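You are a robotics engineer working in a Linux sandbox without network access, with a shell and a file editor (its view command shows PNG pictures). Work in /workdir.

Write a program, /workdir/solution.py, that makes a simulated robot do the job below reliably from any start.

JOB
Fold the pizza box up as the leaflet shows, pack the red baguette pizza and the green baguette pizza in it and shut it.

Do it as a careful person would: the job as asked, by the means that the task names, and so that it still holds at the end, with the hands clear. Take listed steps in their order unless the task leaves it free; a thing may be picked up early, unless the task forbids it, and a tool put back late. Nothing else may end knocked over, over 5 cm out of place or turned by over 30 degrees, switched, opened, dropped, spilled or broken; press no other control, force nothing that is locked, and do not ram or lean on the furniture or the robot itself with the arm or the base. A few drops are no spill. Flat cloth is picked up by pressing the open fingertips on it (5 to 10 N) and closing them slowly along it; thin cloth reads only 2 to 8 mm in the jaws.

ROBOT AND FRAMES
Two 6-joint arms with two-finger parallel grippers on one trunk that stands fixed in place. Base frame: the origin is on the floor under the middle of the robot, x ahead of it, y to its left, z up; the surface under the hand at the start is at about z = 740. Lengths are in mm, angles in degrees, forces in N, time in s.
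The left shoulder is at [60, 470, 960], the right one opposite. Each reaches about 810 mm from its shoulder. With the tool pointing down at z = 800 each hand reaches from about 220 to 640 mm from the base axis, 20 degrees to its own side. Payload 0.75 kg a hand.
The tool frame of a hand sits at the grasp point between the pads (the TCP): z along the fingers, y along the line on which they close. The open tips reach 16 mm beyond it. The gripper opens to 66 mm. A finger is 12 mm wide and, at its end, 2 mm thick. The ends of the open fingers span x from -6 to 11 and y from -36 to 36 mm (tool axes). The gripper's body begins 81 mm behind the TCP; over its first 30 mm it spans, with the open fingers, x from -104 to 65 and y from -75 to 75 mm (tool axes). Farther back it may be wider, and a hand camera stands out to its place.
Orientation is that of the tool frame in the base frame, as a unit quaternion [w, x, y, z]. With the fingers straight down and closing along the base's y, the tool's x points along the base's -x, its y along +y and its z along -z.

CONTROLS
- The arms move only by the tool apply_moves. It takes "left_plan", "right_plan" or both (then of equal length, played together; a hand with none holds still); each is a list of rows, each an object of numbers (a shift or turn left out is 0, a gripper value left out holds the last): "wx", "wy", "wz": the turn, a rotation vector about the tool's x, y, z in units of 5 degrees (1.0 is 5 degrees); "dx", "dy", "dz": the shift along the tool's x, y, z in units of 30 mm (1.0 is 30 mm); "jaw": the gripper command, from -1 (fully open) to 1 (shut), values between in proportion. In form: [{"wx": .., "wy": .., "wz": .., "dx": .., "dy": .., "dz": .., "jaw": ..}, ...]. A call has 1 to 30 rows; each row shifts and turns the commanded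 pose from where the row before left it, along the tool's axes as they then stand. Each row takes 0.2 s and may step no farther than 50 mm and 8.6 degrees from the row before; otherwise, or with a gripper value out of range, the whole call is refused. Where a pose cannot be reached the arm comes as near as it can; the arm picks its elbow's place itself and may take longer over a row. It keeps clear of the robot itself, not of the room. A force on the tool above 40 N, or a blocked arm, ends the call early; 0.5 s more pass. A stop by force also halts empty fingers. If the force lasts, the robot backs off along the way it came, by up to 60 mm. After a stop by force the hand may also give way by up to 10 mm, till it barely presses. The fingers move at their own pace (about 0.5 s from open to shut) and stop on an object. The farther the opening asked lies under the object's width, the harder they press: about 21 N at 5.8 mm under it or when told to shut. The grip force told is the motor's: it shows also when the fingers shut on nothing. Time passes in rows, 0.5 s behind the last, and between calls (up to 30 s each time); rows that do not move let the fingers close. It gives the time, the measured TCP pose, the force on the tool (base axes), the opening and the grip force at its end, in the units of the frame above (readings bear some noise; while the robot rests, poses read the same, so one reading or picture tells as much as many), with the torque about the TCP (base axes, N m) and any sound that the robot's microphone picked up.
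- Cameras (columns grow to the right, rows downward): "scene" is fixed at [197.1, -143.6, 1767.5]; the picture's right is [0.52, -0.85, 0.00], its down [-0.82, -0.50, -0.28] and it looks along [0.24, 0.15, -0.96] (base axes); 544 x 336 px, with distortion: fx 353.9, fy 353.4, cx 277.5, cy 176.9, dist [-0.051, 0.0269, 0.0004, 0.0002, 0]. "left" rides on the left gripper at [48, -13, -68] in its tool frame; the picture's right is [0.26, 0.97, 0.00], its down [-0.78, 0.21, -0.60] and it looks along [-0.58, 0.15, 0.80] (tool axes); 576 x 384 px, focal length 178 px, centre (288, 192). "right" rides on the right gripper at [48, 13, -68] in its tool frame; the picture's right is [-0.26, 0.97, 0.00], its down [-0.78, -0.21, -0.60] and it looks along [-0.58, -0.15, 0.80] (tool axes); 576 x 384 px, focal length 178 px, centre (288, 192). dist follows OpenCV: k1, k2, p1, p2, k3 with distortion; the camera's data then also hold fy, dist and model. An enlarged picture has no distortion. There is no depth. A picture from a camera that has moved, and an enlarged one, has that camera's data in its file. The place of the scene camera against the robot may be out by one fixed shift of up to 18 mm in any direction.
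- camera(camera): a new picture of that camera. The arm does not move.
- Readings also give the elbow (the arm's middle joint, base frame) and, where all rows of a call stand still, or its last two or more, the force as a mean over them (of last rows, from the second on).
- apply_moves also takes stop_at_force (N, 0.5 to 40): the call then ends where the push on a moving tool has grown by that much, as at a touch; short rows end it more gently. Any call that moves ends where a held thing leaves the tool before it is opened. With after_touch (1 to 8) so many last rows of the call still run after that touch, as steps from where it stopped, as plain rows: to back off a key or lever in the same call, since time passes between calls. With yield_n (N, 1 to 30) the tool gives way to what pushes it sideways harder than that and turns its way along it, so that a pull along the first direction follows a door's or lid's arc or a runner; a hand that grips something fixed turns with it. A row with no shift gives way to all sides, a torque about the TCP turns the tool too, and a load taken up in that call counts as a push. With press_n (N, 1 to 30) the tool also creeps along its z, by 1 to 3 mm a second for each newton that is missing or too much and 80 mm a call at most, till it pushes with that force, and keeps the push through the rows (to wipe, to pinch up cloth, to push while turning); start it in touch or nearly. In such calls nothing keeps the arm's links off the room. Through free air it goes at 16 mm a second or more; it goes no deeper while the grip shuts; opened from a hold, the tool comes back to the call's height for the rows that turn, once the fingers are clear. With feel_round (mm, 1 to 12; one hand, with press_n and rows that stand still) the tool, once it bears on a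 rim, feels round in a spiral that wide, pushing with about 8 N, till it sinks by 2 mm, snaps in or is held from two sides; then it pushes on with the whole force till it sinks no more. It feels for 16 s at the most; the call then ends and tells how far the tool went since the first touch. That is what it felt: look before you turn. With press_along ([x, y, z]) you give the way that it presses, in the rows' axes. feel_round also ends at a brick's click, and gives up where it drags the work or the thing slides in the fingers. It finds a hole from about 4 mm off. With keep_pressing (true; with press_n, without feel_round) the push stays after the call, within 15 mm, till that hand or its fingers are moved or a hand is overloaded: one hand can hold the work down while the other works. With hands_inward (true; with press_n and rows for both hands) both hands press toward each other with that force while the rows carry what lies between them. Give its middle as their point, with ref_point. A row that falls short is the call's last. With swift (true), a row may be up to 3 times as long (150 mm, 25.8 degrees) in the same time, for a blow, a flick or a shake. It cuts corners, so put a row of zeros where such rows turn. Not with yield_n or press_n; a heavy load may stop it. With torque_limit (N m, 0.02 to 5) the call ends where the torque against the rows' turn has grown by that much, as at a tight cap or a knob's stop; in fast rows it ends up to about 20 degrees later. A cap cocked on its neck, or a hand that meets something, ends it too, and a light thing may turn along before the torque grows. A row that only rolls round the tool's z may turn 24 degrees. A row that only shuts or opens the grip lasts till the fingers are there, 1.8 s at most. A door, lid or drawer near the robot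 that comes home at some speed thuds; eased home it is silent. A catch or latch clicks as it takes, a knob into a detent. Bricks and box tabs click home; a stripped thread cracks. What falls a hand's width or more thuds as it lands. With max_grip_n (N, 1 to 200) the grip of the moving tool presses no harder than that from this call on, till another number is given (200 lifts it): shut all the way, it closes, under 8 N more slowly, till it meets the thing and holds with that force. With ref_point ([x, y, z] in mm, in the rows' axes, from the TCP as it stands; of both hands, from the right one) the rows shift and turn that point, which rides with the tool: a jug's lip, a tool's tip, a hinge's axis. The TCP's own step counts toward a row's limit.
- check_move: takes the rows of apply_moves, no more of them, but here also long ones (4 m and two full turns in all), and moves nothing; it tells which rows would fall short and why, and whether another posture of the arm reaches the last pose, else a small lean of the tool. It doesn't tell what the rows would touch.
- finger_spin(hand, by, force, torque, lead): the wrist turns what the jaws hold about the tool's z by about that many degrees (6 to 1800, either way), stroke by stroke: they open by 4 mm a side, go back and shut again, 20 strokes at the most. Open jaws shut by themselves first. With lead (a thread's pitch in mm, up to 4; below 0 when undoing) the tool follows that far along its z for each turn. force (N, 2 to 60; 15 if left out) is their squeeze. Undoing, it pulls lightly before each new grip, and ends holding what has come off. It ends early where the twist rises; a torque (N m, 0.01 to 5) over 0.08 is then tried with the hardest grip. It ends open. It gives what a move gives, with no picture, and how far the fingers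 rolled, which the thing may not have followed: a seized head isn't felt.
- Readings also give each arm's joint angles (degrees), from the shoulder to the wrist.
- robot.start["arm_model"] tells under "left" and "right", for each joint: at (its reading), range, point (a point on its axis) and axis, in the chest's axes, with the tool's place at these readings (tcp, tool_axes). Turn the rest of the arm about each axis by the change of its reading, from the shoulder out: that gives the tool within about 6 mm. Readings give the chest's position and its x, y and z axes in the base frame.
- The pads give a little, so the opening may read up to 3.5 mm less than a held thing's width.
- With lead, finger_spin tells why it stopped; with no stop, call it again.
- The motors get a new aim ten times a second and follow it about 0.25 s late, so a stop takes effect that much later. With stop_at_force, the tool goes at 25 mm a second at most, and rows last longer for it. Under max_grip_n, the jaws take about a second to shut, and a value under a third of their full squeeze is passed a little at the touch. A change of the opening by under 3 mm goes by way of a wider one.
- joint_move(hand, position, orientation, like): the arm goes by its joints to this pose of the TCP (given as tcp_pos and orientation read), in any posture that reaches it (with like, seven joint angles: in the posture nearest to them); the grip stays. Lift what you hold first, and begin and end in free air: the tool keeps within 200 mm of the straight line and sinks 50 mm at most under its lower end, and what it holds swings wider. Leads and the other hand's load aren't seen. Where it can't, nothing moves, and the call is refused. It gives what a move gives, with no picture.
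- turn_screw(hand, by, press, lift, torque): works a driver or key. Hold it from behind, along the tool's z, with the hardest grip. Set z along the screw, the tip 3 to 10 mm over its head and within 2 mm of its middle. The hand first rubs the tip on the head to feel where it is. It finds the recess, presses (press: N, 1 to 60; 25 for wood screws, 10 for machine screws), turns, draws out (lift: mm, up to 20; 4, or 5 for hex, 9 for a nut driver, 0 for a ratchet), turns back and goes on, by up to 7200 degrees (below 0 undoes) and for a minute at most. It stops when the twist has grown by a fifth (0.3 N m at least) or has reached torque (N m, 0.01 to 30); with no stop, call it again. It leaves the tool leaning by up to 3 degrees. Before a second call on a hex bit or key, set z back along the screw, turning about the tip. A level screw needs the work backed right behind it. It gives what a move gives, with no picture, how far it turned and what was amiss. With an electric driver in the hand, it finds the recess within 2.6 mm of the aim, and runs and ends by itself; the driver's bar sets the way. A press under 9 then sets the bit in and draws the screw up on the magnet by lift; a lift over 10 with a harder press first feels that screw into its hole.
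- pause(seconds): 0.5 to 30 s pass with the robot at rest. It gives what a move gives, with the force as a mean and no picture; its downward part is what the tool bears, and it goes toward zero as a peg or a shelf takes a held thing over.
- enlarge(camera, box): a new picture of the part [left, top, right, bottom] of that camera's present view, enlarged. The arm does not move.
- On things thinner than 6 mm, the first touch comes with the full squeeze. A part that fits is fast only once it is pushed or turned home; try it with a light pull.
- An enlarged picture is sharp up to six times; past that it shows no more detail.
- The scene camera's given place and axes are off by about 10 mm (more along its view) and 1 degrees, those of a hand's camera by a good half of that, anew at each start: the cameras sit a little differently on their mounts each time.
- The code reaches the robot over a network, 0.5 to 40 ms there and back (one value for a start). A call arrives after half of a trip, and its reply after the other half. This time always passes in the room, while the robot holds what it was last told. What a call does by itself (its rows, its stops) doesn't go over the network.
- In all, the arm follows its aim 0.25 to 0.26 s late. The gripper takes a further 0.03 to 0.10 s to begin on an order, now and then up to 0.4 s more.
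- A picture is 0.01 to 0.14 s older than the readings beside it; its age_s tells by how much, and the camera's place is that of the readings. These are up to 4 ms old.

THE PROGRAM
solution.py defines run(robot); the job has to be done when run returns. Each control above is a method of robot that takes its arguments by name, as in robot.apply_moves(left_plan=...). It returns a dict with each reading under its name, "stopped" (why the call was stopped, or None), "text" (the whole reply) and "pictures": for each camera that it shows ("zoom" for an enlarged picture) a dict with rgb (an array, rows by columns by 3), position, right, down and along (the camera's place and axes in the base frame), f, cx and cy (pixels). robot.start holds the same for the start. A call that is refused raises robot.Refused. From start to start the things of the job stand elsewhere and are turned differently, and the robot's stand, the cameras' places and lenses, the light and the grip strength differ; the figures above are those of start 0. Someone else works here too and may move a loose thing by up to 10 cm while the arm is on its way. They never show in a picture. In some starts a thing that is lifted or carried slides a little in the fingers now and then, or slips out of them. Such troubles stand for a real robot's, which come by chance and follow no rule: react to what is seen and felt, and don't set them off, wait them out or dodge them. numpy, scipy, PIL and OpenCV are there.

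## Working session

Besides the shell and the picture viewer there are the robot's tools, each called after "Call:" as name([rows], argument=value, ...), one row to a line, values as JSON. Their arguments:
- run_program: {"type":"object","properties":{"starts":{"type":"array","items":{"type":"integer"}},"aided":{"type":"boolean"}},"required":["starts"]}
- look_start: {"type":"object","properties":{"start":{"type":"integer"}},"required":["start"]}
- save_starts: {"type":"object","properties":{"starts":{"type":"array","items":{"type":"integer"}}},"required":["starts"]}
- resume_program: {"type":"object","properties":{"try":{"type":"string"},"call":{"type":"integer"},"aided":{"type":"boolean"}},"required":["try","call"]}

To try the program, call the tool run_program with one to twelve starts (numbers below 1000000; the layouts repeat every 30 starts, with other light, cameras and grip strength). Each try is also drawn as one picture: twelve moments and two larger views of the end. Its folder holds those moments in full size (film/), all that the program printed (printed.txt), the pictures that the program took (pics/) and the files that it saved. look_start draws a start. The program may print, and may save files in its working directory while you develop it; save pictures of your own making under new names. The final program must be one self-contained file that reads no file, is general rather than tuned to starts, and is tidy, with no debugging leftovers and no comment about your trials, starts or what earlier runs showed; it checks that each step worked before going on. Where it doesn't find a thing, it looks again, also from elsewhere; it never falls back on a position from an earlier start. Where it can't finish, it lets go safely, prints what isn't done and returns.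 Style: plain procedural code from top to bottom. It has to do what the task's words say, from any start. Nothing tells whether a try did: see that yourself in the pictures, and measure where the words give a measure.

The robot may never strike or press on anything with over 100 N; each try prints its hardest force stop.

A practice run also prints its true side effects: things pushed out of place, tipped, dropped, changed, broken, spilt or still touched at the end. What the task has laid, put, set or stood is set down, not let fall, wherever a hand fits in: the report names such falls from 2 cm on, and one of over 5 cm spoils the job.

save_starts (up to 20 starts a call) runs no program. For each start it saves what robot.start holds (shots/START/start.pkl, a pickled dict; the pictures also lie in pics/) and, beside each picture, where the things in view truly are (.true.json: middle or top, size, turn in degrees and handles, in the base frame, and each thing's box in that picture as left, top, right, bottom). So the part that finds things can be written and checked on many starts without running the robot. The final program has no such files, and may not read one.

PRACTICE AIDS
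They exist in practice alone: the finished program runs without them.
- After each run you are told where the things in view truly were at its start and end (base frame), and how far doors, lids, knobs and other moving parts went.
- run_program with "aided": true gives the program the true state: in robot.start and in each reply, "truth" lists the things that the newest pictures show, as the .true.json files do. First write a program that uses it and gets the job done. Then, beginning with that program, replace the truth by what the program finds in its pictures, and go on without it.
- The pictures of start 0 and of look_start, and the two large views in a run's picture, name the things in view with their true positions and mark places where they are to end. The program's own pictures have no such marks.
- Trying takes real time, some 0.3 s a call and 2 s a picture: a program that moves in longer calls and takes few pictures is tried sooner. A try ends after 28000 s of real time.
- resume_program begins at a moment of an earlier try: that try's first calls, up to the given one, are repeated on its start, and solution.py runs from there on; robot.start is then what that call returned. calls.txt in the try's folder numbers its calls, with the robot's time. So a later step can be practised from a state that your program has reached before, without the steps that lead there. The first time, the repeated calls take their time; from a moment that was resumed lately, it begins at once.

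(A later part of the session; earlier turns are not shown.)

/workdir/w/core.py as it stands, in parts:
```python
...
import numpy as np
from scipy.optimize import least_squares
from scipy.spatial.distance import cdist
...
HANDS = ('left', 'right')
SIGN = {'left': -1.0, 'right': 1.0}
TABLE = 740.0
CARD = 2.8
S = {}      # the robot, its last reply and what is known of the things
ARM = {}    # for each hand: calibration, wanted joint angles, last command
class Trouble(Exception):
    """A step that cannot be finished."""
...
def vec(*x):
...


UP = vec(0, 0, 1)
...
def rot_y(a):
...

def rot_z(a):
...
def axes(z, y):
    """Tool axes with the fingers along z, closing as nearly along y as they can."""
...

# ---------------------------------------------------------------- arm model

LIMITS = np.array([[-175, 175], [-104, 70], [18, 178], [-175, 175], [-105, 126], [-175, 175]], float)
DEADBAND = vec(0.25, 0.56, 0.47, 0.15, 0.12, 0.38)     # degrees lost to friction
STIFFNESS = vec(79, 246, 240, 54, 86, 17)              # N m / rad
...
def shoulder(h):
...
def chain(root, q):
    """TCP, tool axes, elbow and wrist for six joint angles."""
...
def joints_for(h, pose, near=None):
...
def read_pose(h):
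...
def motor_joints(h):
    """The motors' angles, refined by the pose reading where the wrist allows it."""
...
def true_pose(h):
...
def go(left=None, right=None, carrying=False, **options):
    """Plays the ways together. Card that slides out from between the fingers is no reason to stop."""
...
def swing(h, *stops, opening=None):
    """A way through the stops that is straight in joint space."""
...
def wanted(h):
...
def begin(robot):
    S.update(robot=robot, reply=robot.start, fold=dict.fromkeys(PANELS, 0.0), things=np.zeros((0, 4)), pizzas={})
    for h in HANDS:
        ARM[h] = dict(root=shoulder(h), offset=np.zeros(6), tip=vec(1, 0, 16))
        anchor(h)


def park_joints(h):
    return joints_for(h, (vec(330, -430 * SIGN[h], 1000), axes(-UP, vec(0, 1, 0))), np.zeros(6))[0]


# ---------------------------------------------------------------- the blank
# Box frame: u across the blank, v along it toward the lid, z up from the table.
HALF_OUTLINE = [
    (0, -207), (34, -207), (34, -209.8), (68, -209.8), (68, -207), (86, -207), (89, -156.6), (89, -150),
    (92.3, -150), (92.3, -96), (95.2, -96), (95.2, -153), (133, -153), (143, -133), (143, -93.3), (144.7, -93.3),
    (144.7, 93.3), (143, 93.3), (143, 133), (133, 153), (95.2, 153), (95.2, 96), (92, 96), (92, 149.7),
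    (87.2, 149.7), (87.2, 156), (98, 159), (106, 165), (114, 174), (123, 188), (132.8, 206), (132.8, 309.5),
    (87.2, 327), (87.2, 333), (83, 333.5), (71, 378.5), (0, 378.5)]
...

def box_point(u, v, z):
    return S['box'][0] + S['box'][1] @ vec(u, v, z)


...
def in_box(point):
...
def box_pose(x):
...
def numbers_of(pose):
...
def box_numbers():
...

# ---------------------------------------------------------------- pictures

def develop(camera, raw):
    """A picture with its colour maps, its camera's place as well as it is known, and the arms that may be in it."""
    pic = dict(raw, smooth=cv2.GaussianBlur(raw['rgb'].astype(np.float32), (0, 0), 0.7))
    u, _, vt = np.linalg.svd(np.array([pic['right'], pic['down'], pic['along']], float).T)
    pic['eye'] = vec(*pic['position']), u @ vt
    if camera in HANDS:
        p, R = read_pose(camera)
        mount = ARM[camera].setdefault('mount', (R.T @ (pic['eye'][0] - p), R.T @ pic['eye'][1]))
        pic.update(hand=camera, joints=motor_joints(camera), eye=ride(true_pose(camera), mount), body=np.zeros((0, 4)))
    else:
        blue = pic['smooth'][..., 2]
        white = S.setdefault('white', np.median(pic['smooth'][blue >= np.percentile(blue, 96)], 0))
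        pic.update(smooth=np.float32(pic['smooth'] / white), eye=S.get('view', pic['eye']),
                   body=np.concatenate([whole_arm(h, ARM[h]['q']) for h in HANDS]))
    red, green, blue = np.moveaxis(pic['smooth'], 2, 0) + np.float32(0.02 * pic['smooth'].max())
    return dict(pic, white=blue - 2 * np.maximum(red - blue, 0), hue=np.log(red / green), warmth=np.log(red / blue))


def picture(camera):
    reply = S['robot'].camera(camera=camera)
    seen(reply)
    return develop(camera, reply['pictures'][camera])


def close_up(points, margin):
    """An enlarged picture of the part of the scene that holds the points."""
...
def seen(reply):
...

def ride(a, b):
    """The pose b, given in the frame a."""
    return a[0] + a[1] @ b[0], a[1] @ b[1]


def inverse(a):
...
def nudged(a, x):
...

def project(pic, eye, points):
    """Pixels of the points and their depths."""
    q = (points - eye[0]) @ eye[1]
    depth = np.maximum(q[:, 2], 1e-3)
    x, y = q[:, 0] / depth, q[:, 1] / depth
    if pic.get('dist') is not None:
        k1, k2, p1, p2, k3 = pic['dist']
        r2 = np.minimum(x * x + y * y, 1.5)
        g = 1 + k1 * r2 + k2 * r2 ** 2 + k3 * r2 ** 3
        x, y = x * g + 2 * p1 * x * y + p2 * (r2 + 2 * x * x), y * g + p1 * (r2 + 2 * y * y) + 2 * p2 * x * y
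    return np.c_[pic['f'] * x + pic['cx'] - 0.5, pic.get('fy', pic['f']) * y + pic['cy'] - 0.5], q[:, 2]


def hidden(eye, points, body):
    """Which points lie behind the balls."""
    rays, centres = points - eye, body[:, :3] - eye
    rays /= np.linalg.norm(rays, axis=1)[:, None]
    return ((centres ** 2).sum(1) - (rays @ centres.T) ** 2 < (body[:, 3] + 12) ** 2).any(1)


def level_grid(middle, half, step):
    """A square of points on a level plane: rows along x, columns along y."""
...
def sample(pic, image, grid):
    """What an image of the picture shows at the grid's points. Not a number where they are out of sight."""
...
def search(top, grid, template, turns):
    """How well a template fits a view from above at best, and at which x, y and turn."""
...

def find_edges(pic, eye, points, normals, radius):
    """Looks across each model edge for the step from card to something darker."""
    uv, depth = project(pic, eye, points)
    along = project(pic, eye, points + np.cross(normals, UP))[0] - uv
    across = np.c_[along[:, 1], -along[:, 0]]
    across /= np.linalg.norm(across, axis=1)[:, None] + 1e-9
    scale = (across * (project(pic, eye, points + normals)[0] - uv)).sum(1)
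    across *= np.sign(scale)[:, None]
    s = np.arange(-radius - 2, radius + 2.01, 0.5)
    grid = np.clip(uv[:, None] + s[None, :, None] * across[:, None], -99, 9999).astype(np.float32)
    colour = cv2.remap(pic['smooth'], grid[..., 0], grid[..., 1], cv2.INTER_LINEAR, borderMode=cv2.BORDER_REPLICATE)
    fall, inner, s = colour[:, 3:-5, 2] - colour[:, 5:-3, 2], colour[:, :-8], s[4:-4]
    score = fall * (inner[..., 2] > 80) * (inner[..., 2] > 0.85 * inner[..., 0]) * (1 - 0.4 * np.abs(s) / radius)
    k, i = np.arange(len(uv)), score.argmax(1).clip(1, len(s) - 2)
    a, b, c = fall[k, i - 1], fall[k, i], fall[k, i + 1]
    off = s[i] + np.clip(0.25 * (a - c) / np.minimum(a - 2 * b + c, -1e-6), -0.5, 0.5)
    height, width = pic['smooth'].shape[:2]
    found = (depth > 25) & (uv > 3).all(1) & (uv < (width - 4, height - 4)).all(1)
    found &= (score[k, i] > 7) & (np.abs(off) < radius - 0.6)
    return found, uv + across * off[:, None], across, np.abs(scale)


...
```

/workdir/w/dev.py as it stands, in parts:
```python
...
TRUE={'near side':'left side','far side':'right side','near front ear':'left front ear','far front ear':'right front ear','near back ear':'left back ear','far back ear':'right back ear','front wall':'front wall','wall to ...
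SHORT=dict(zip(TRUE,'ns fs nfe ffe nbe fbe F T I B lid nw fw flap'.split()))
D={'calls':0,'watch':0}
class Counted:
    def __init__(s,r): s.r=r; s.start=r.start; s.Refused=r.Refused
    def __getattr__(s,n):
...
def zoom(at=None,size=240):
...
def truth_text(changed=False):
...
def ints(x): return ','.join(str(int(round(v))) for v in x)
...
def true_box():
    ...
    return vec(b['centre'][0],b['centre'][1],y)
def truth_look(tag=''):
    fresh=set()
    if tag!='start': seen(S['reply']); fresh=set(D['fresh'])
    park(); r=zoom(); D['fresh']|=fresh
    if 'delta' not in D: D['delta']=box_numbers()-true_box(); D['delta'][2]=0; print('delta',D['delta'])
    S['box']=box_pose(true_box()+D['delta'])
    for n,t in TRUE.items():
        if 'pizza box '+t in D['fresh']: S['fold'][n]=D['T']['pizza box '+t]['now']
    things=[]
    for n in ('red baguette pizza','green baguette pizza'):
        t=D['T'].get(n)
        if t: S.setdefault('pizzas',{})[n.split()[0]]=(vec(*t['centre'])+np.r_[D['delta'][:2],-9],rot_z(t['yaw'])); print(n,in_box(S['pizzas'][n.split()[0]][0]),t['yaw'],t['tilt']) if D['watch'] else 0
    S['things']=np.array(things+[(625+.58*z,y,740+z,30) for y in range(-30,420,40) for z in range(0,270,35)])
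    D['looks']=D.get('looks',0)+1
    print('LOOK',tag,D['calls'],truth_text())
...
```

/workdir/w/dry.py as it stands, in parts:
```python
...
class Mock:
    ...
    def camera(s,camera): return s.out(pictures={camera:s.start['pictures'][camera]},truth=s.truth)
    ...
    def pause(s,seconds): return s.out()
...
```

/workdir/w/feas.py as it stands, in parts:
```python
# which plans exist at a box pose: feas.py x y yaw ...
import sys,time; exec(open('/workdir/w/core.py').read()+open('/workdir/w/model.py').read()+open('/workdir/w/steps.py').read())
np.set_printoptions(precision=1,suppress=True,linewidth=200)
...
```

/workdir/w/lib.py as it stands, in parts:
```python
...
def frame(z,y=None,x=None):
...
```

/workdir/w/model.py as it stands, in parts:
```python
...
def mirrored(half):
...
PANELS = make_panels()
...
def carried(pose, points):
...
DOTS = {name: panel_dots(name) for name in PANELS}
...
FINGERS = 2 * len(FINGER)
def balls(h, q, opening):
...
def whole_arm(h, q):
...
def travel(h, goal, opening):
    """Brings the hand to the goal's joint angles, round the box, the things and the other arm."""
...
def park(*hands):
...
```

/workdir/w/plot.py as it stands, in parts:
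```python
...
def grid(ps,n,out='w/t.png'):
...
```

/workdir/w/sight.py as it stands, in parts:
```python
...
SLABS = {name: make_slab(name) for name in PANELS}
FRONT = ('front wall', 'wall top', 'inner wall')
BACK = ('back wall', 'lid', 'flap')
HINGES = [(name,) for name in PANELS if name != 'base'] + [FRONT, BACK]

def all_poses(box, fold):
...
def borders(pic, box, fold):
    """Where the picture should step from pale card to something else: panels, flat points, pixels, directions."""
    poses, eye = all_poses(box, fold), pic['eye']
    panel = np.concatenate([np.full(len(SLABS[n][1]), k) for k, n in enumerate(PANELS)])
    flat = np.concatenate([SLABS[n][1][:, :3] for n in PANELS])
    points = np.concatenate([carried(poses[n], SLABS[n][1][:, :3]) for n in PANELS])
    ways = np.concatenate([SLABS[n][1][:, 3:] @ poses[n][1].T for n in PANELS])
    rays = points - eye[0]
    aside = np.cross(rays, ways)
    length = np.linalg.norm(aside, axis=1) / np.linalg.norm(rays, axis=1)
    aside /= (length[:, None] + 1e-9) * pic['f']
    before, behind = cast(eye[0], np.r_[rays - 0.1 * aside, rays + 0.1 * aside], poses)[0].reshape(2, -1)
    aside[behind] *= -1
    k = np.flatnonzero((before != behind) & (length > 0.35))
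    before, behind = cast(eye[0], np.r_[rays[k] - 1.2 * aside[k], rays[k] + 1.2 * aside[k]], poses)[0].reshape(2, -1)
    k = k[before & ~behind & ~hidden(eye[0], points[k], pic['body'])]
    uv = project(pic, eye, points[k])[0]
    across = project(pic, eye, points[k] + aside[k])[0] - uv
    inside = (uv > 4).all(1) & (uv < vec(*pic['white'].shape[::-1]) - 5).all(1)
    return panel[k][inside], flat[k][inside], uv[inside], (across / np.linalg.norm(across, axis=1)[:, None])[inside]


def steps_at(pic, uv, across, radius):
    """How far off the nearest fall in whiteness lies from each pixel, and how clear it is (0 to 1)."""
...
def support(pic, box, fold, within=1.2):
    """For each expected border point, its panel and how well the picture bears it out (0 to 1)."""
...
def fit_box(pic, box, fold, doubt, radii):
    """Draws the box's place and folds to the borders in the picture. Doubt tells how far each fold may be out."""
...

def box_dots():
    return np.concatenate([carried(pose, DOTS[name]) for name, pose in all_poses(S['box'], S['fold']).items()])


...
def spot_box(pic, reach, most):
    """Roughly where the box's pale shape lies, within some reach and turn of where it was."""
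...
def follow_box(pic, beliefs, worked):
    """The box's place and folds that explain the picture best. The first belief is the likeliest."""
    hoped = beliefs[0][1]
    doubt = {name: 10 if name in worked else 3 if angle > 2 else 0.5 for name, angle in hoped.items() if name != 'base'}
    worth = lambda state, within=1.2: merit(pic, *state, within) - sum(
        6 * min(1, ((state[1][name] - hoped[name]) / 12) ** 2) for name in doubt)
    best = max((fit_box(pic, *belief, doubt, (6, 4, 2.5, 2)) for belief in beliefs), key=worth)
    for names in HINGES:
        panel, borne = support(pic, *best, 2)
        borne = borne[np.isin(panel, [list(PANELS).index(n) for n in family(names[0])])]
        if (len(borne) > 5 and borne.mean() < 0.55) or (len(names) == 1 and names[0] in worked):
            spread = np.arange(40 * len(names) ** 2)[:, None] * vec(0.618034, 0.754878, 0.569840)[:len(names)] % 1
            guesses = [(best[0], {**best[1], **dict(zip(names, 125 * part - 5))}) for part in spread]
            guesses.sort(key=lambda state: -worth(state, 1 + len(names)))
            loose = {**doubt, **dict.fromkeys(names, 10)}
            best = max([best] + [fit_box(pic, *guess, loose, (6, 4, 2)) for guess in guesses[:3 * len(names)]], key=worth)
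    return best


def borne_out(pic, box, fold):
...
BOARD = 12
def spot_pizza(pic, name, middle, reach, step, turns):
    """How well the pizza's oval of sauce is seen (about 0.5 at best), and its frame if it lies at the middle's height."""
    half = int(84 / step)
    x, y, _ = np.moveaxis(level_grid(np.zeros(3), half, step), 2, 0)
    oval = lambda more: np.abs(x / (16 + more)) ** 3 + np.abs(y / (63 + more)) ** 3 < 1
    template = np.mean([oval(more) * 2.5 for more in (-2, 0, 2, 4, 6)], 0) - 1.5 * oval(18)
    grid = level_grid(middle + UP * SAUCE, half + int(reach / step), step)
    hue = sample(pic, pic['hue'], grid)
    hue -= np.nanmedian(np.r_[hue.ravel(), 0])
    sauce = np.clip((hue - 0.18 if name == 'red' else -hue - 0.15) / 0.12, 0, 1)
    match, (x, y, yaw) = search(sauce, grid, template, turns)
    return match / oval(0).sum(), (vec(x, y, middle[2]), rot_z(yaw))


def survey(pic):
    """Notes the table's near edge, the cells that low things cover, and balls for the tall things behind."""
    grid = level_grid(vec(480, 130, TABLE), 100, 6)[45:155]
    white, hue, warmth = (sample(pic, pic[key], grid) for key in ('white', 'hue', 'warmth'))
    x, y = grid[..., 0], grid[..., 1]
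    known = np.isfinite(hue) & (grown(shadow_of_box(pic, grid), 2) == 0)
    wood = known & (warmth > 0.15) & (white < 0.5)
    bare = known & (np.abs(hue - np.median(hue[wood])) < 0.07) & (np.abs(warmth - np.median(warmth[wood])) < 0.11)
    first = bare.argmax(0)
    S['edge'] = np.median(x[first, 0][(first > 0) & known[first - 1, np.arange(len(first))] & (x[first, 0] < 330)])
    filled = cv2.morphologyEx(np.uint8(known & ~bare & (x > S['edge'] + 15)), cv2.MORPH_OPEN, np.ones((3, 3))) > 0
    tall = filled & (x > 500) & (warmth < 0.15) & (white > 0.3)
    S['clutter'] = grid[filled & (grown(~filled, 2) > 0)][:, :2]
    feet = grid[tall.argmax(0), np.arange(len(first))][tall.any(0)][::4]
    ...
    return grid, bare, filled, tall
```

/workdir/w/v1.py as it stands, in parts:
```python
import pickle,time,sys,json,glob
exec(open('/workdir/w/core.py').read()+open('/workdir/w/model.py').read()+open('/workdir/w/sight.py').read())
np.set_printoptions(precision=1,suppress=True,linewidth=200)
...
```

```bash
cd /workdir; python3 - <<'E'
c=open('w/core.py').read(); s=open('w/sight.py').read(); m=open('w/model.py').read()
# move geometry helpers up, pictures + calibration to sight
a=c.index('# ---------------------------------------------------------------- pictures'); pics=c[a:]; c=c[:a].rstrip()+'\n'
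ra=pics.index('def ride'); rb=pics.index('def project'); helpers=pics[ra:rb]; pics=pics[:ra]+pics[rb:]
c=c.replace('''

# ---------------------------------------------------------------- arm model''','\n\n'+helpers.rstrip()+'''


# ---------------------------------------------------------------- arm model''')
a=c.index('SLOT = '); b=c.index('def box_point'); c=c[:a]+'\n\n'+c[b:]
a=c.index('def park_joints'); b=c.index('# ---------------------------------------------------------------- the blank')
c=c[:a]+c[b:]
c=c.replace('''    S.update(robot=robot, reply=robot.start, fold=dict.fromkeys(PANELS, 0.0), things=np.zeros((0, 4)), pizzas={})
''','''    S.update(robot=robot, reply=robot.start, box=box_pose((420, 100, 0)), fold=dict.fromkeys(PANELS, 0.0),
             things=np.zeros((0, 4)), clutter=np.zeros((0, 2)), pizzas={}, clicked=False)
''')
open('w/core.py','w').write(c)
m=m.replace('park_joints(h)',"ARM[h]['park']")
open('w/model.py','w').write(m)
st=open('w/steps.py').read().replace('park_joints(h)',"ARM[h]['park']").replace("FRONT = ('front wall', 'wall top', 'inner wall')\n",'').replace("BACK = ('back wall', 'lid', 'flap')\n",'')
open('w/steps.py','w').write(st)
a=pics.index('def find_edges'); pics=pics[:a].rstrip()+'\n'
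a=pics.index('def develop'); b=pics.index('def picture')
pics=pics[:a]+'''def develop(camera, raw):
    """A picture with its colour maps, its camera's place as well as it is known, and the balls that block its view."""
    smooth = cv2.GaussianBlur(raw['rgb'].astype(np.float32), (0, 0), 0.7) + 4
    palest = np.median(smooth[smooth[..., 2] >= np.percentile(smooth[..., 2], 96)], 0)
    u, _, vt = np.linalg.svd(np.array([raw['right'], raw['down'], raw['along']], float).T)
    eye = vec(*raw['position']), u @ vt
    if camera in HANDS:
        mount = ARM[camera].setdefault('mount', ride(inverse(read_pose(camera)), eye))
        q = motor_joints(camera)
        body = balls(camera, q + ARM[camera]['offset'], S['reply'][camera + '_opening'])[:FINGERS]
        pic = dict(raw, hand=camera, joints=q, eye=ride(true_pose(camera), mount), body=body)
    else:
        palest = S.setdefault('palest', palest)
        pic = dict(raw, eye=S.get('view', eye), body=np.concatenate([whole_arm(h, ARM[h]['q']) for h in HANDS]))
    red, green, blue = np.moveaxis(np.float32(smooth / palest), 2, 0)
    return dict(pic, white=blue - 2 * np.maximum(red - blue, 0), hue=np.log(red / green), warmth=np.log(red / blue),
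                light=np.log(green))


'''+pics[b:]
pics=pics.replace('''    return ((centres ** 2).sum(1) - (rays @ centres.T) ** 2 < (body[:, 3] + 12) ** 2).any(1)''','''    along = np.maximum(rays @ centres.T, 0)
    return ((centres ** 2).sum(1) - along ** 2 < (body[:, 3] + 0.012 * along) ** 2).any(1)''')
s=s.replace('''    uv = project(pic, eye, points[k])[0]
''','''    uv, depth = project(pic, eye, points[k])
''').replace("inside = (uv > 4).all(1) &","inside = (depth > 25) & (uv > 4).all(1) &").replace("across / np.linalg.norm(across, axis=1)[:, None])[inside]","across[inside] / np.linalg.norm(across[inside], axis=1)[:, None])").replace("uv[inside], (across[inside] / np.linalg.norm(across[inside], axis=1)[:, None])","uv[inside], across[inside] / np.linalg.norm(across[inside], axis=1)[:, None]")
s=s.replace('''    for names in HINGES:
''','''    for names in HINGES if borne_out(pic, *best) > 0.35 else ():
''')
s=s.replace('''    match, (x, y, yaw) = search(sauce, grid, template, turns)
    return match / oval(0).sum(), (vec(x, y, middle[2]), rot_z(yaw))
''','''    match, place = search(sauce, grid, template, turns)
    return match / oval(0).sum(), (vec(*place[:2], middle[2]), rot_z(place[2]))
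''')
s=s.replace('''    white, hue, warmth = (sample(pic, pic[key], grid) for key in ('white', 'hue', 'warmth'))
    x, y = grid[..., 0], grid[..., 1]
''','''    white, hue, warmth, light = (sample(pic, pic[key], grid) for key in ('white', 'hue', 'warmth', 'light'))
    x = grid[..., 0]
''').replace('''    first = bare.argmax(0)
''','''    bare &= light > median_filter(np.where(bare, light, np.median(light[bare])), 19) - 0.3
    first = bare.argmax(0)
''').replace('''    tall = filled & (x > 500) & (warmth < 0.15) & (white > 0.3)
''','''    tall = cv2.morphologyEx(np.uint8(filled & (x > 500) & (warmth < 0.15)), cv2.MORPH_OPEN, np.ones((11, 11))) > 0
''')
s+='''

def rest_places(h):
    """Postures at the hand's own side, those first that hide least of the table's middle from the scene camera."""
    eye = develop('scene', S['robot'].start['pictures']['scene'])['eye'][0]
    points, found = level_grid(vec(420, 120, TABLE), 15, 30)[9:22].reshape(-1, 3), []
    for x, y, z in product((270, 330, 400), (400, 470, 540, 620), (1000, 1080)):
        q, margin = joints_for(h, (vec(x, -y * SIGN[h], z), axes(-UP, vec(0, 1, 0))), np.zeros(6))
        if margin > 10:
            found.append((hidden(eye, points, whole_arm(h, q)).sum() + y / 25 + z / 25, q))
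    return [q for _, q in sorted(found, key=lambda entry: entry[0])]


def look(before=None):
    """Parks the hands and finds the box's place and folds anew. They may also still be as they were before."""
    folds = [S['fold']] + ([before] if before else [])
    worked = [name for name in PANELS if before and abs(before[name] - S['fold'][name]) > 1]
    found = []
    for reach in (0, 160, 260):
        if reach > 200:
            for h in HANDS:
                ARM[h]['park'] = next(q for q in rest_places(h) if np.abs(q - ARM[h]['park']).max() > 20)
        park()
        if reach:
            S['box'] = spot_box(picture('scene'), reach, 60)
        pic = close_up(np.concatenate([box_dots(fold) for fold in folds]), 40)
        state = follow_box(pic, list(product((S['box'], spot_box(pic, 40, 9)), folds)), worked)
        found.append((borne_out(pic, *state), state))
        share, state = max(found, key=lambda entry: entry[0])
        if share > (0.55 if reach else 0.72):
            S['box'], S['fold'] = state
            S['share'] = share
            return
    raise Trouble('the box is not to be seen')


def check_unmoved():
    """Makes sure that the box still lies where it was seen."""
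    pic = close_up(box_dots(), 25)
    borne = support(pic, S['box'], S['fold'], 2)[1]
    drift = numbers_of(fit_box(pic, S['box'], S['fold'], {}, (4, 2))[0]) - box_numbers()
    S['check'] = len(borne), borne.mean(), drift
    if len(borne) > 30 and (borne.mean() < 0.5 or np.abs(drift).max() > 3):
        raise Trouble('the box has been moved')


def find_pizza(name):
    """Looks for a pizza with the scene camera, and failing that with a hand's camera from over the table."""
    middle, turns = vec(430, 0, TABLE + BOARD), range(0, 180, 9)
    for h, y in ((None, 0), ('right', -250), ('right', -50), ('left', 150), ('left', 350)):
        if h:
            travel(h, joints_for(h, (vec(330, y, 1040), rot_y(15) @ axes(-UP, vec(0, -1, 0))))[0], 66)
        match, pizza = spot_pizza(picture(h or 'scene'), name, middle, 480, 3, turns)
        park()
        if not h and match > 0.12:
            place = in_box(pizza[0])
            pizza[0][2] = TABLE + CARD if np.abs(place[:2]).max() < 90 else TABLE + BOARD
            match, pizza = spot_pizza(close_up(pizza[0][None], 110), name, pizza[0], 24, 1, numbers_of(pizza)[2] + np.arange(-12, 13))
        S['match'] = match
        if match > 0.25:
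            S['pizzas'][name] = pizza
            return
    raise Trouble(f'the {name} pizza is not to be seen')


# ---------------------------------------------------------------- calibration

def misfit(pic, eye, match):
    points, pixels, across = match
    return ((project(pic, eye, points)[0] - pixels) * across).sum(1)


def match_blank(pic, box):
    """Fits the camera's pose to the flat blank. Gives that pose in the box frame and the borders that agree."""
    start, x = ride(inverse(box), pic['eye']), np.zeros(6)
    for radius in (20, 14, 9, 6, 4, 2.5, 2.5):
        _, flat, uv, across = borders(pic, ride(pic['eye'], inverse(nudged(start, x))), S['fold'])
        off, clear = steps_at(pic, uv, across, radius)
        match = tuple(part[clear > 0.5] for part in (flat, uv + across * off[:, None], across))
        x = least_squares(lambda x: np.r_[misfit(pic, nudged(start, x), match) * 8 / radius, x[:3] / 10, x[3:] / 2],
                          x, loss='cauchy').x
    good = np.abs(misfit(pic, nudged(start, x), match)) < 1
    return nudged(start, x), tuple(part[good] for part in match)


def viewpoints(h, count):
    """Postures, as unlike each other as can be, from which the hand's camera sees much of the blank's edge."""
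    rng, pic = np.random.default_rng(0), S['robot'].start['pictures'][h]
    edge, options = carried(S['box'], [(u, v, 0) for u, v in mirrored(HALF_OUTLINE)]), []
    for _ in range(4000):
        z = rot_z(rng.uniform(0, 360)) @ rot_y(rng.uniform(0, 50)) @ -UP
        pose = (vec(rng.uniform(260, 500), S['box'][0][1] + rng.uniform(-220, 220), rng.uniform(830, 950)),
                axes(z, rot_z(rng.uniform(0, 360))[:, 0]))
        corners, eye = carried(pose, list(product((-104, 65), (-75, 75), [-81]))), ride(pose, ARM[h]['mount'])
        if corners[:, 2].min() < 850 or corners[:, 0].max() > 570 or corners[:, 0].min() < 200 or eye[1][2, 2] > -0.65:
            continue
        q, margin = joints_for(h, pose, np.zeros(6))
        uv, depth = project(pic, eye, edge)
        free = (depth > 50) & (np.abs(uv[:, 0] - 288) < 280) & (uv[:, 1] > 5)
        free &= (uv[:, 1] < 130) | ((np.abs(uv[:, 0] - 288) < 60) & (uv[:, 1] < 380))
        if margin > 10 and abs(q[3]) < 80 and q[4] > 20 and abs(q[5]) < 150 and free.mean() > 0.3:
            options.append(q)
    weight = vec(2, 1, 1, 1.5, 1.5, 0.6)
    chosen = options[:1]
    while len(chosen) < min(count, len(options)):
        chosen.append(max(options, key=lambda q: min(np.linalg.norm((q - c) * weight) for c in chosen)))
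    return sorted(chosen, key=lambda q: q[5] * SIGN[h])


def adjust(pictures):
    """Joint offsets, shoulder places, camera mounts and the blank's pose that explain all the pictures."""
    first = box_numbers()
    spread = np.r_[30, 30, 10, np.tile([1.5] * 3 + [2.5] * 3 + [3] * 3 + [6] * 3 + [0.6] * 3, 2)]

    def parts(x, h):
        y = x[3 + 15 * HANDS.index(h):][:15]
        return y[:6], shoulder(h) + y[6:9], nudged(ARM[h]['mount'], y[9:])

    def errors(x, pic):
        offset, root, mount = parts(x, pic['hand'])
        eye = ride(chain(root, pic['joints'] + offset), mount)
        return misfit(pic, ride(inverse(box_pose(first + x[:3])), eye), pic['match'])

    x = np.zeros(len(spread))
    for softness in (4, 0.7):
        x = least_squares(lambda x: np.concatenate([errors(x, p) / softness for p in pictures] + [3 * x / spread]),
                          x, loss='soft_l1', x_scale=spread, max_nfev=15).x
    return {h: parts(x, h) for h in HANDS}, box_pose(first + x[:3]), [np.median(np.abs(errors(x, p))) for p in pictures]


def view_of_blank():
    """Finds the flat blank with the scene camera. Gives the camera's pose in the box frame."""
    S['box'] = spot_box(picture('scene'), 220, 60)
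    pic = close_up(box_dots(), 30)
    eye, match = match_blank(pic, S['box'])
    S['box'] = fit_box(pic, S['box'], S['fold'], {}, (8, 5, 3))[0]
    if len(match[0]) < 150:
        raise Trouble('the blank is not to be seen')
    return eye


def calibrate():
    """Shows the flat blank to both hands' cameras from many postures, and learns the arms' and the cameras' errors."""
    for h in HANDS:
        develop(h, S['robot'].start['pictures'][h])
        ARM[h]['park'] = rest_places(h)[0]
    go(**{h: swing(h, ARM[h]['park'], opening=66) for h in HANDS})
    view_of_blank()
    survey(picture('scene'))
    for _ in range(3):
        pictures, before = [], box_numbers()
        for h in HANDS:
            for q in viewpoints(h, 9):
                travel(h, q, 66)
                pic = picture(h)
                pic['match'] = match_blank(pic, spot_box(pic, 70, 9))[1]
                pictures += [pic] if len(pic['match'][0]) > 60 else []
            park(h)
        eye = view_of_blank()
        if np.abs(box_numbers() - before).max() > 2 or min(sum(p['hand'] == h for p in pictures) for h in HANDS) < 4:
            continue
        arms, box, errors = adjust(pictures)
        print('calibration', [len(p['match'][0]) for p in pictures], np.round(errors, 2), before, numbers_of(box))
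        if np.median(errors) < 0.7:
            S['box'], S['view'] = box, ride(box, eye)
            for h in HANDS:
                ARM[h]['offset'], ARM[h]['root'], ARM[h]['mount'] = arms[h]
                ARM[h]['q'] = ARM[h]['park'] = ARM[h]['q'] + ARM[h]['offset']
            return
    raise Trouble('the arms cannot be calibrated')
'''
s=s.replace('''def box_dots():
    return np.concatenate([carried(pose, DOTS[name]) for name, pose in all_poses(S['box'], S['fold']).items()])''','''def box_dots(fold=None):
    return np.concatenate([carried(pose, DOTS[name]) for name, pose in all_poses(S['box'], fold or S['fold']).items()])''')
open('w/sight.py','w').write('\n\n'+pics+s)
c=open('w/core.py').read().replace('from scipy.optimize','from scipy.ndimage import median_filter\nfrom scipy.optimize'); open('w/core.py','w').write(c)
E
cp w/dev.py w/dev_v1.py.txt
python3 - <<'E'
s=open('/workdir/w/dev.py').read()
a=s.index('def truth_look')
s=s[:a]+'''import time
def report(tag=''):
    o=' '.join(f'{SHORT[n]}={a:.0f}' for n,a in S['fold'].items() if abs(a)>2)
    e=''
    if 'T' in D and 'pizza box' in D['T']:
        d=box_numbers()-true_box(); D.setdefault('delta',d*(1,1,0)); d=d-D['delta']
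        bad=[f"{SHORT[n]}:{D['T']['pizza box '+t]['now']:.0f}" for n,t in TRUE.items() if 'pizza box '+t in D['fresh'] and abs(D['T']['pizza box '+t]['now']-S['fold'][n])>4]
        if np.abs(d).max()>1.8: bad.append(f'pose err {d}')
        if bad: e=' !TRUE '+' '.join(bad)
    print(f"  see c{D['calls']} {ints(box_numbers())} q{S.get('share',0):.2f} {o}{e}",flush=True)
_look=look
def look(*a):
    if 'T' in D: seen(S['reply'])
    fresh=set(D.get('fresh',()))
    try: _look(*a)
    finally:
        D['fresh']=D.get('fresh',set())|fresh; report()
def checkpoint(i):
    S['reply']=S['robot'].pause(seconds=0.5)
    st=({k:v for k,v in S.items() if k not in ('robot','reply')},ARM,{k:v for k,v in D.items() if k!='log'},i,S['robot'].start if D['calls']<1e9 else 0)
    st[4]['pictures']={k:dict(v) for k,v in st[4]['pictures'].items()}
    st=st[:4]+({'pictures':{k:dict(v,rgb=v['rgb'].shape) for k,v in st[4]['pictures'].items()}},)
    open(f"ck_{D['calls']}.txt",'w').write(base64.b64encode(zlib.compress(pickle.dumps(st))).decode()); print(f"[ck {i} call {D['calls']}]",end=' ')
def restore(robot):
    s,a,d,i,st=pickle.loads(zlib.decompress(base64.b64decode(CK))); S.update(s,robot=robot,reply=robot.start); ARM.update(a); D.update(d)
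    for v in st['pictures'].values(): v['rgb']=np.zeros(v['rgb'],np.uint8)
    robot.start=st; return i
def run(robot):
    robot=Counted(robot); i=0; t0=time.time()
    try:
        if robot.start['time_s']>0: i=restore(robot)
        else: begin(robot); seen(robot.start)
        for k,(name,step,w) in list(enumerate(STEPS))[i:]:
            if k>i: checkpoint(k)
            D['watch']=w; print('STEP',name,'%.0fs'%(time.time()-t0),'cpu %.0f'%time.process_time()); step()
        checkpoint(len(STEPS))
    except Exception as e:
        print('EXC',repr(e),[(f.name,f.lineno) for f in traceback.extract_tb(e.__traceback__)][1:])
        try: zoom(); print(truth_text())
        except Exception: pass
    finally: pickle.dump(D.get('log'),open('log.pkl','wb')); print('END %.0fs'%(time.time()-t0),'cpu %.0f'%time.process_time(),'sim',D.get('time'))
'''
s=s.replace("s.r=r; s.start=r.start;","s.r=r; s.start=dict(r.start);")
open('/workdir/w/dev.py','w').write(s)
E
cat > w/mk2.sh <<'E'
#!/bin/bash
# mk2.sh [runs/X/ck_N.txt] files...
cd /workdir
CK=""; if [[ $1 == *ck_* ]]; then CK=$(cat $1); shift; fi
(cat w/core.py w/model.py w/sight.py w/steps.py; cat w/job.py 2>/dev/null; cat w/dev.py; echo "CK='$CK'"; cat "$@") > solution.py; python3 -m py_compile solution.py
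E
cat > w/e26.py <<'E'
def first():
    calibrate()
    for h in HANDS: print(h,ARM[h]['offset'],ARM[h]['root'],ARM[h]['mount'][0],ints(wanted(h)[0]))
    look()
    r=survey(picture('scene')); pickle.dump(r,open('survey.pkl','wb')); print('edge',S['edge'])
    for n in ('red','green'):
        find_pizza(n); t=D['T'][n+' baguette pizza']; x=numbers_of(S['pizzas'][n])
        print(n,'%.2f'%S['match'],x[:2]-t['centre'][:2]-D['delta'][:2],(x[2]-t['yaw']+90)%180-90)
STEPS=[('calibrate',first,0)]
E
w/mk2.sh w/e26.py; python3 -m pyflakes solution.py 2>/dev/null | head
```

```text
(no output)
```

Call:
run_program(starts=[22,7], aided=true)

```text
start 22: the program ran to its end; ended at 171 s after 75 calls; force stops 0; side effects: none; picture: runs/083_start22/film.png
truly, at the start (base frame, mm): pizza box middle [382.0, 96.0, 741.0], turned 2.0 degrees; red baguette pizza middle [612.0, -184.0, 761.0], turned -52.0 degrees; pizza box inside top [382.0, 98.0, 743.0], turned 2.0 degrees; green baguette pizza middle [573.0, -129.0, 761.0], turned -57.0 degrees; pizza box left back ear middle [260.0, 215.0, 741.0], turned to 0.0 degrees (shut 90.0, open 0.0); pizza box left side middle [264.0, 92.0, 741.0], turned to -0.0 degrees (shut 90.0, open 0.0); pizza box back wall middle [378.0, 219.0, 741.0], turned to -0.0 degrees (shut 90.0, open 0.0); pizza box left lid wing middle [267.0, 337.0, 741.0], turned to 0.0 degrees (shut 90.0, open 0.0); pizza box lid middle [375.0, 337.0, 741.0], turned to 0.0 degrees (shut 90.0, open 0.0); pizza box right back ear middle [496.0, 222.0, 741.0], turned to 0.0 degrees (shut 90.0, open 0.0); pizza box right side middle [500.0, 99.0, 741.0], turned to 0.0 degrees (shut 90.0, open 0.0); pizza box left front ear middle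 [267.0, -30.0, 741.0], turned to -0.0 degrees (shut 90.0, open 0.0); pizza box front wall middle [385.0, -27.0, 741.0], turned to -0.0 degrees (shut 90.0, open 0.0); pizza box wall top middle [386.0, -57.0, 741.0], turned to -0.0 degrees (shut 90.0, open 0.0); pizza box right lid wing middle [483.0, 344.0, 741.0], turned to 0.0 degrees (shut 90.0, open 0.0); pizza box inner wall middle [387.0, -87.0, 741.0], turned to -0.0 degrees (shut 90.0, open 0.0)
truly, at the end (base frame, mm): pizza box middle [382.0, 96.0, 741.0], turned 2.0 degrees; red baguette pizza middle [612.0, -184.0, 761.0], turned -52.0 degrees; pizza box inside top [382.0, 98.0, 743.0], turned 2.0 degrees; green baguette pizza middle [573.0, -129.0, 761.0], turned -57.0 degrees; red napkin middle [386.0, -402.0, 757.0], its own corners [[403.0, -472.0, 741.0], [484.0, -377.0, 764.0], [423.0, -279.0, 741.0], [307.0, -412.0, 741.0]], 34% lying open; pizza box lid flap middle [372.0, 450.0, 741.0], turned to 0.0 degrees (shut 90.0, open 0.0); brown pot lid middle [441.0, 652.0, 747.0], turned 90.0 degrees; pizza box left lid wing middle [267.0, 337.0, 741.0], turned to 0.0 degrees (shut 90.0, open 0.0); pizza box lid middle [375.0, 337.0, 741.0], turned to 0.0 degrees (shut 90.0, open 0.0); brown pot lid middle [441.0, 740.0, 747.0], turned 90.0 degrees; blue pot lid middle [536.0, 652.0, 747.0], turned 90.0 degrees; pizza box right lid wing middle [483.0, 344.0, 741.0], turned to 0.0 degrees (shut 90.0, open 0.0); red pot lid middle [536.0, 740.0, 747.0], turned 90.0 degrees; pizza box left back ear middle [260.0, 215.0, 741.0], turned to 0.0 degrees (shut 90.0, open 0.0); pizza box inner wall middle [387.0, -87.0, 741.0], turned to -0.0 degrees (shut 90.0, open 0.0); yellow dish cloth middle [614.0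, -403.0, 754.0], its own corners [[714.0, -404.0, 751.0], [663.0, -365.0, 741.0], [511.0, -377.0, 741.0], [633.0, -517.0, 742.0]], 37% lying open
truly, parts that move: pizza box left back ear turns from 90 (shut) to 0 (open) degrees: 0 at the start, 0 to 0 on the way, 0 at the end; pizza box left side turns from 90 (shut) to 0 (open) degrees: -0 at the start, -0 to -0 on the way, -0 at the end; pizza box back wall turns from 90 (shut) to 0 (open) degrees: -0 at the start, -0 to -0 on the way, -0 at the end; pizza box left lid wing turns from 90 (shut) to 0 (open) degrees: 0 at the start, 0 to 0 on the way, 0 at the end; pizza box lid turns from 90 (shut) to 0 (open) degrees: 0 at the start, 0 to 0 on the way, 0 at the end; pizza box right back ear turns from 90 (shut) to 0 (open) degrees: 0 at the start, 0 to 0 on the way, 0 at the end; pizza box right side turns from 90 (shut) to 0 (open) degrees: 0 at the start, 0 to 0 on the way, 0 at the end; pizza box left front ear turns from 90 (shut) to 0 (open) degrees: -0 at the start, -0 to -0 on the way, -0 at the end
STEP calibrate 1s cpu 1
calibration [88, 248, 178, 153, 172, 133, 223, 105, 204, 101, 158, 260, 233, 156, 151, 105, 130, 85] [0.2 0.1 0.2 0.2 0.1 0.2 0.2 0.2 0.2 0.3 0.2 0.2 0.2 0.2 0.3 0.2 0.1 0.2] [370.9  73.9   1.3] [379.9  92.5   1. ]
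left [-0.8  0.1  0.   0.5 -0.9  0.3] [ 59.8 470.4 960.4] [ 41.7 -12.7 -63.9] 273,540,1000
right [-1.2 -0.4  0.3  1.8  2.1  1.2] [  60.2 -470.5  958.5] [ 47.    8.6 -67.6] 261,-402,999
  see c49 380,93,1 q0.98 
edge 261.0
red 0.47 [-2.  -2.5] -1.0
EXC Trouble('the green pizza is not to be seen') [('first', 1744), ('find_pizza', 922)]
[382, 96, 741] 2.0 
END 165s cpu 16 sim 171.4

start 7: the program ran to its end; ended at 179 s after 80 calls; force stops 0; side effects: none; picture: runs/083_start7/film.png
truly, at the start (base frame, mm): pizza box middle [454.0, 203.0, 741.0], turned 0.0 degrees; red baguette pizza middle [377.0, -86.0, 761.0], turned 63.0 degrees; pizza box inside top [454.0, 205.0, 743.0], turned 0.0 degrees; green baguette pizza middle [342.0, -145.0, 761.0], turned 58.0 degrees; serving board middle [359.0, -115.0, 746.0], turned 60.0 degrees; pizza box inner wall middle [455.0, 20.0, 741.0], turned to -0.0 degrees (shut 90.0, open 0.0); pizza box left front ear middle [337.0, 80.0, 741.0], turned to -0.0 degrees (shut 90.0, open 0.0); pizza box wall top middle [455.0, 50.0, 741.0], turned to -0.0 degrees (shut 90.0, open 0.0); pizza box left side middle [336.0, 202.0, 741.0], turned to 0.0 degrees (shut 90.0, open 0.0); pizza box front wall middle [455.0, 80.0, 741.0], turned to -0.0 degrees (shut 90.0, open 0.0); red napkin middle [336.0, -352.0, 757.0], its own corners [[353.0, -422.0, 741.0], [434.0, -327.0, 764.0], [373.0, -229.0, 741.0], [257.0, -362.0, 741.0]], 34% lying open; pizza box left back ear middle [336.0, 325.0, 741.0], turned to 0.0 degrees (shut 90.0, open 0.0); pizza box back wall middle [454.0, 326.0, 741.0], turned to -0.0 degrees (shut 90.0, open 0.0); pizza box right front ear middle [573.0, 81.0, 741.0], turned to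 -0.0 degrees (shut 90.0, open 0.0); yellow dish cloth middle [564.0, -353.0, 754.0], its own corners [[664.0, -354.0, 751.0], [613.0, -315.0, 741.0], [461.0, -327.0, 741.0], [583.0, -467.0, 742.0]], 37% lying open; pizza box right side middle [572.0, 203.0, 741.0], turned to 0.0 degrees (shut 90.0, open 0.0)
truly, at the end (base frame, mm): pizza box middle [454.0, 203.0, 741.0], turned 0.0 degrees; red baguette pizza middle [377.0, -86.0, 761.0], turned 63.0 degrees; pizza box inside top [454.0, 205.0, 743.0], turned 0.0 degrees; green baguette pizza middle [342.0, -145.0, 761.0], turned 58.0 degrees; red napkin middle [336.0, -352.0, 757.0], its own corners [[353.0, -422.0, 741.0], [434.0, -327.0, 764.0], [373.0, -229.0, 741.0], [257.0, -362.0, 741.0]], 34% lying open; pizza box left lid wing middle [346.0, 447.0, 741.0], turned to 0.0 degrees (shut 90.0, open 0.0); pizza box left back ear middle [336.0, 325.0, 741.0], turned to 0.0 degrees (shut 90.0, open 0.0); yellow dish cloth middle [564.0, -353.0, 754.0], its own corners [[664.0, -354.0, 751.0], [613.0, -315.0, 741.0], [461.0, -327.0, 741.0], [583.0, -467.0, 742.0]], 37% lying open; pizza box lid middle [454.0, 444.0, 741.0], turned to 0.0 degrees (shut 90.0, open 0.0); serving board middle [359.0, -115.0, 746.0], turned 60.0 degrees; pizza box lid flap middle [453.0, 558.0, 741.0], turned to 0.0 degrees (shut 90.0, open 0.0); pizza box back wall middle [454.0, 326.0, 741.0], turned to -0.0 degrees (shut 90.0, open 0.0); brown pot lid middle [391.0, 702.0, 747.0], turned 90.0 degrees; pizza box left side middle [336.0, 202.0, 741.0], turned to 0.0 degrees (shut 90.0, open 0.0)
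truly, parts that move: pizza box inner wall turns from 90 (shut) to 0 (open) degrees: -0 at the start, -0 to -0 on the way, -0 at the end; pizza box left front ear turns from 90 (shut) to 0 (open) degrees: -0 at the start, -0 to -0 on the way, -0 at the end; pizza box wall top turns from 90 (shut) to 0 (open) degrees: -0 at the start, -0 to -0 on the way, -0 at the end; pizza box left side turns from 90 (shut) to 0 (open) degrees: 0 at the start, 0 to 0 on the way, 0 at the end; pizza box front wall turns from 90 (shut) to 0 (open) degrees: -0 at the start, -0 to -0 on the way, -0 at the end; pizza box left back ear turns from 90 (shut) to 0 (open) degrees: 0 at the start, 0 to 0 on the way, 0 at the end; pizza box back wall turns from 90 (shut) to 0 (open) degrees: -0 at the start, -0 to -0 on the way, -0 at the end; pizza box right front ear turns from 90 (shut) to 0 (open) degrees: -0 at the start, -0 to -0 on the way, -0 at the end
STEP calibrate 1s cpu 1
calibration [80, 181, 218, 123, 162, 270, 152, 203, 236, 266, 230, 267, 122, 232, 98, 173, 160, 127] [0.3 0.2 0.2 0.3 0.3 0.2 0.1 0.2 0.3 0.4 0.2 0.2 0.2 0.2 0.2 0.3 0.2 0.3] [446.7 212.9   0.7] [451.3 202.    0. ]
left [-0.3  0.1 -0.3  0.1  1.3  0.4] [ 59.8 470.5 958.8] [ 46.1  -5.3 -63.9] 267,470,1080
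right [-0.4 -0.4  0.4  0.8  1.  -1.1] [  60.2 -470.4  960.2] [ 52.9   9.7 -61.9] 265,-401,1000
  see c49 451,202,0 q0.99 
edge 216.0
red 0.34 [-10.2   5.9] 0.0
EXC Trouble('the green pizza is not to be seen') [('first', 1744), ('find_pizza', 922)]
[454, 203, 741] 0.0 
END 170s cpu 16 sim 178.6
```

```bash
cd /workdir; ls runs/083_start22/pics | grep png | tail -12 | tr '\n' ' '; python3 w/tile.py w/t.png 3 1.1 $(ls runs/083_start22/pics/*png | tail -9 | head -3) $(ls runs/083_start22/pics/*png | tail -5 | head -3) $(ls runs/083_start7/pics/*png | tail -9 | head -6)
```

```text
062_zoom.png 063_zoom.png 064_scene.png 065_scene.png 066_zoom.png 067_scene.png 071_right.png 078_right.png 085_left.png 092_left.png 095_scene.png 096_zoom.png 
```

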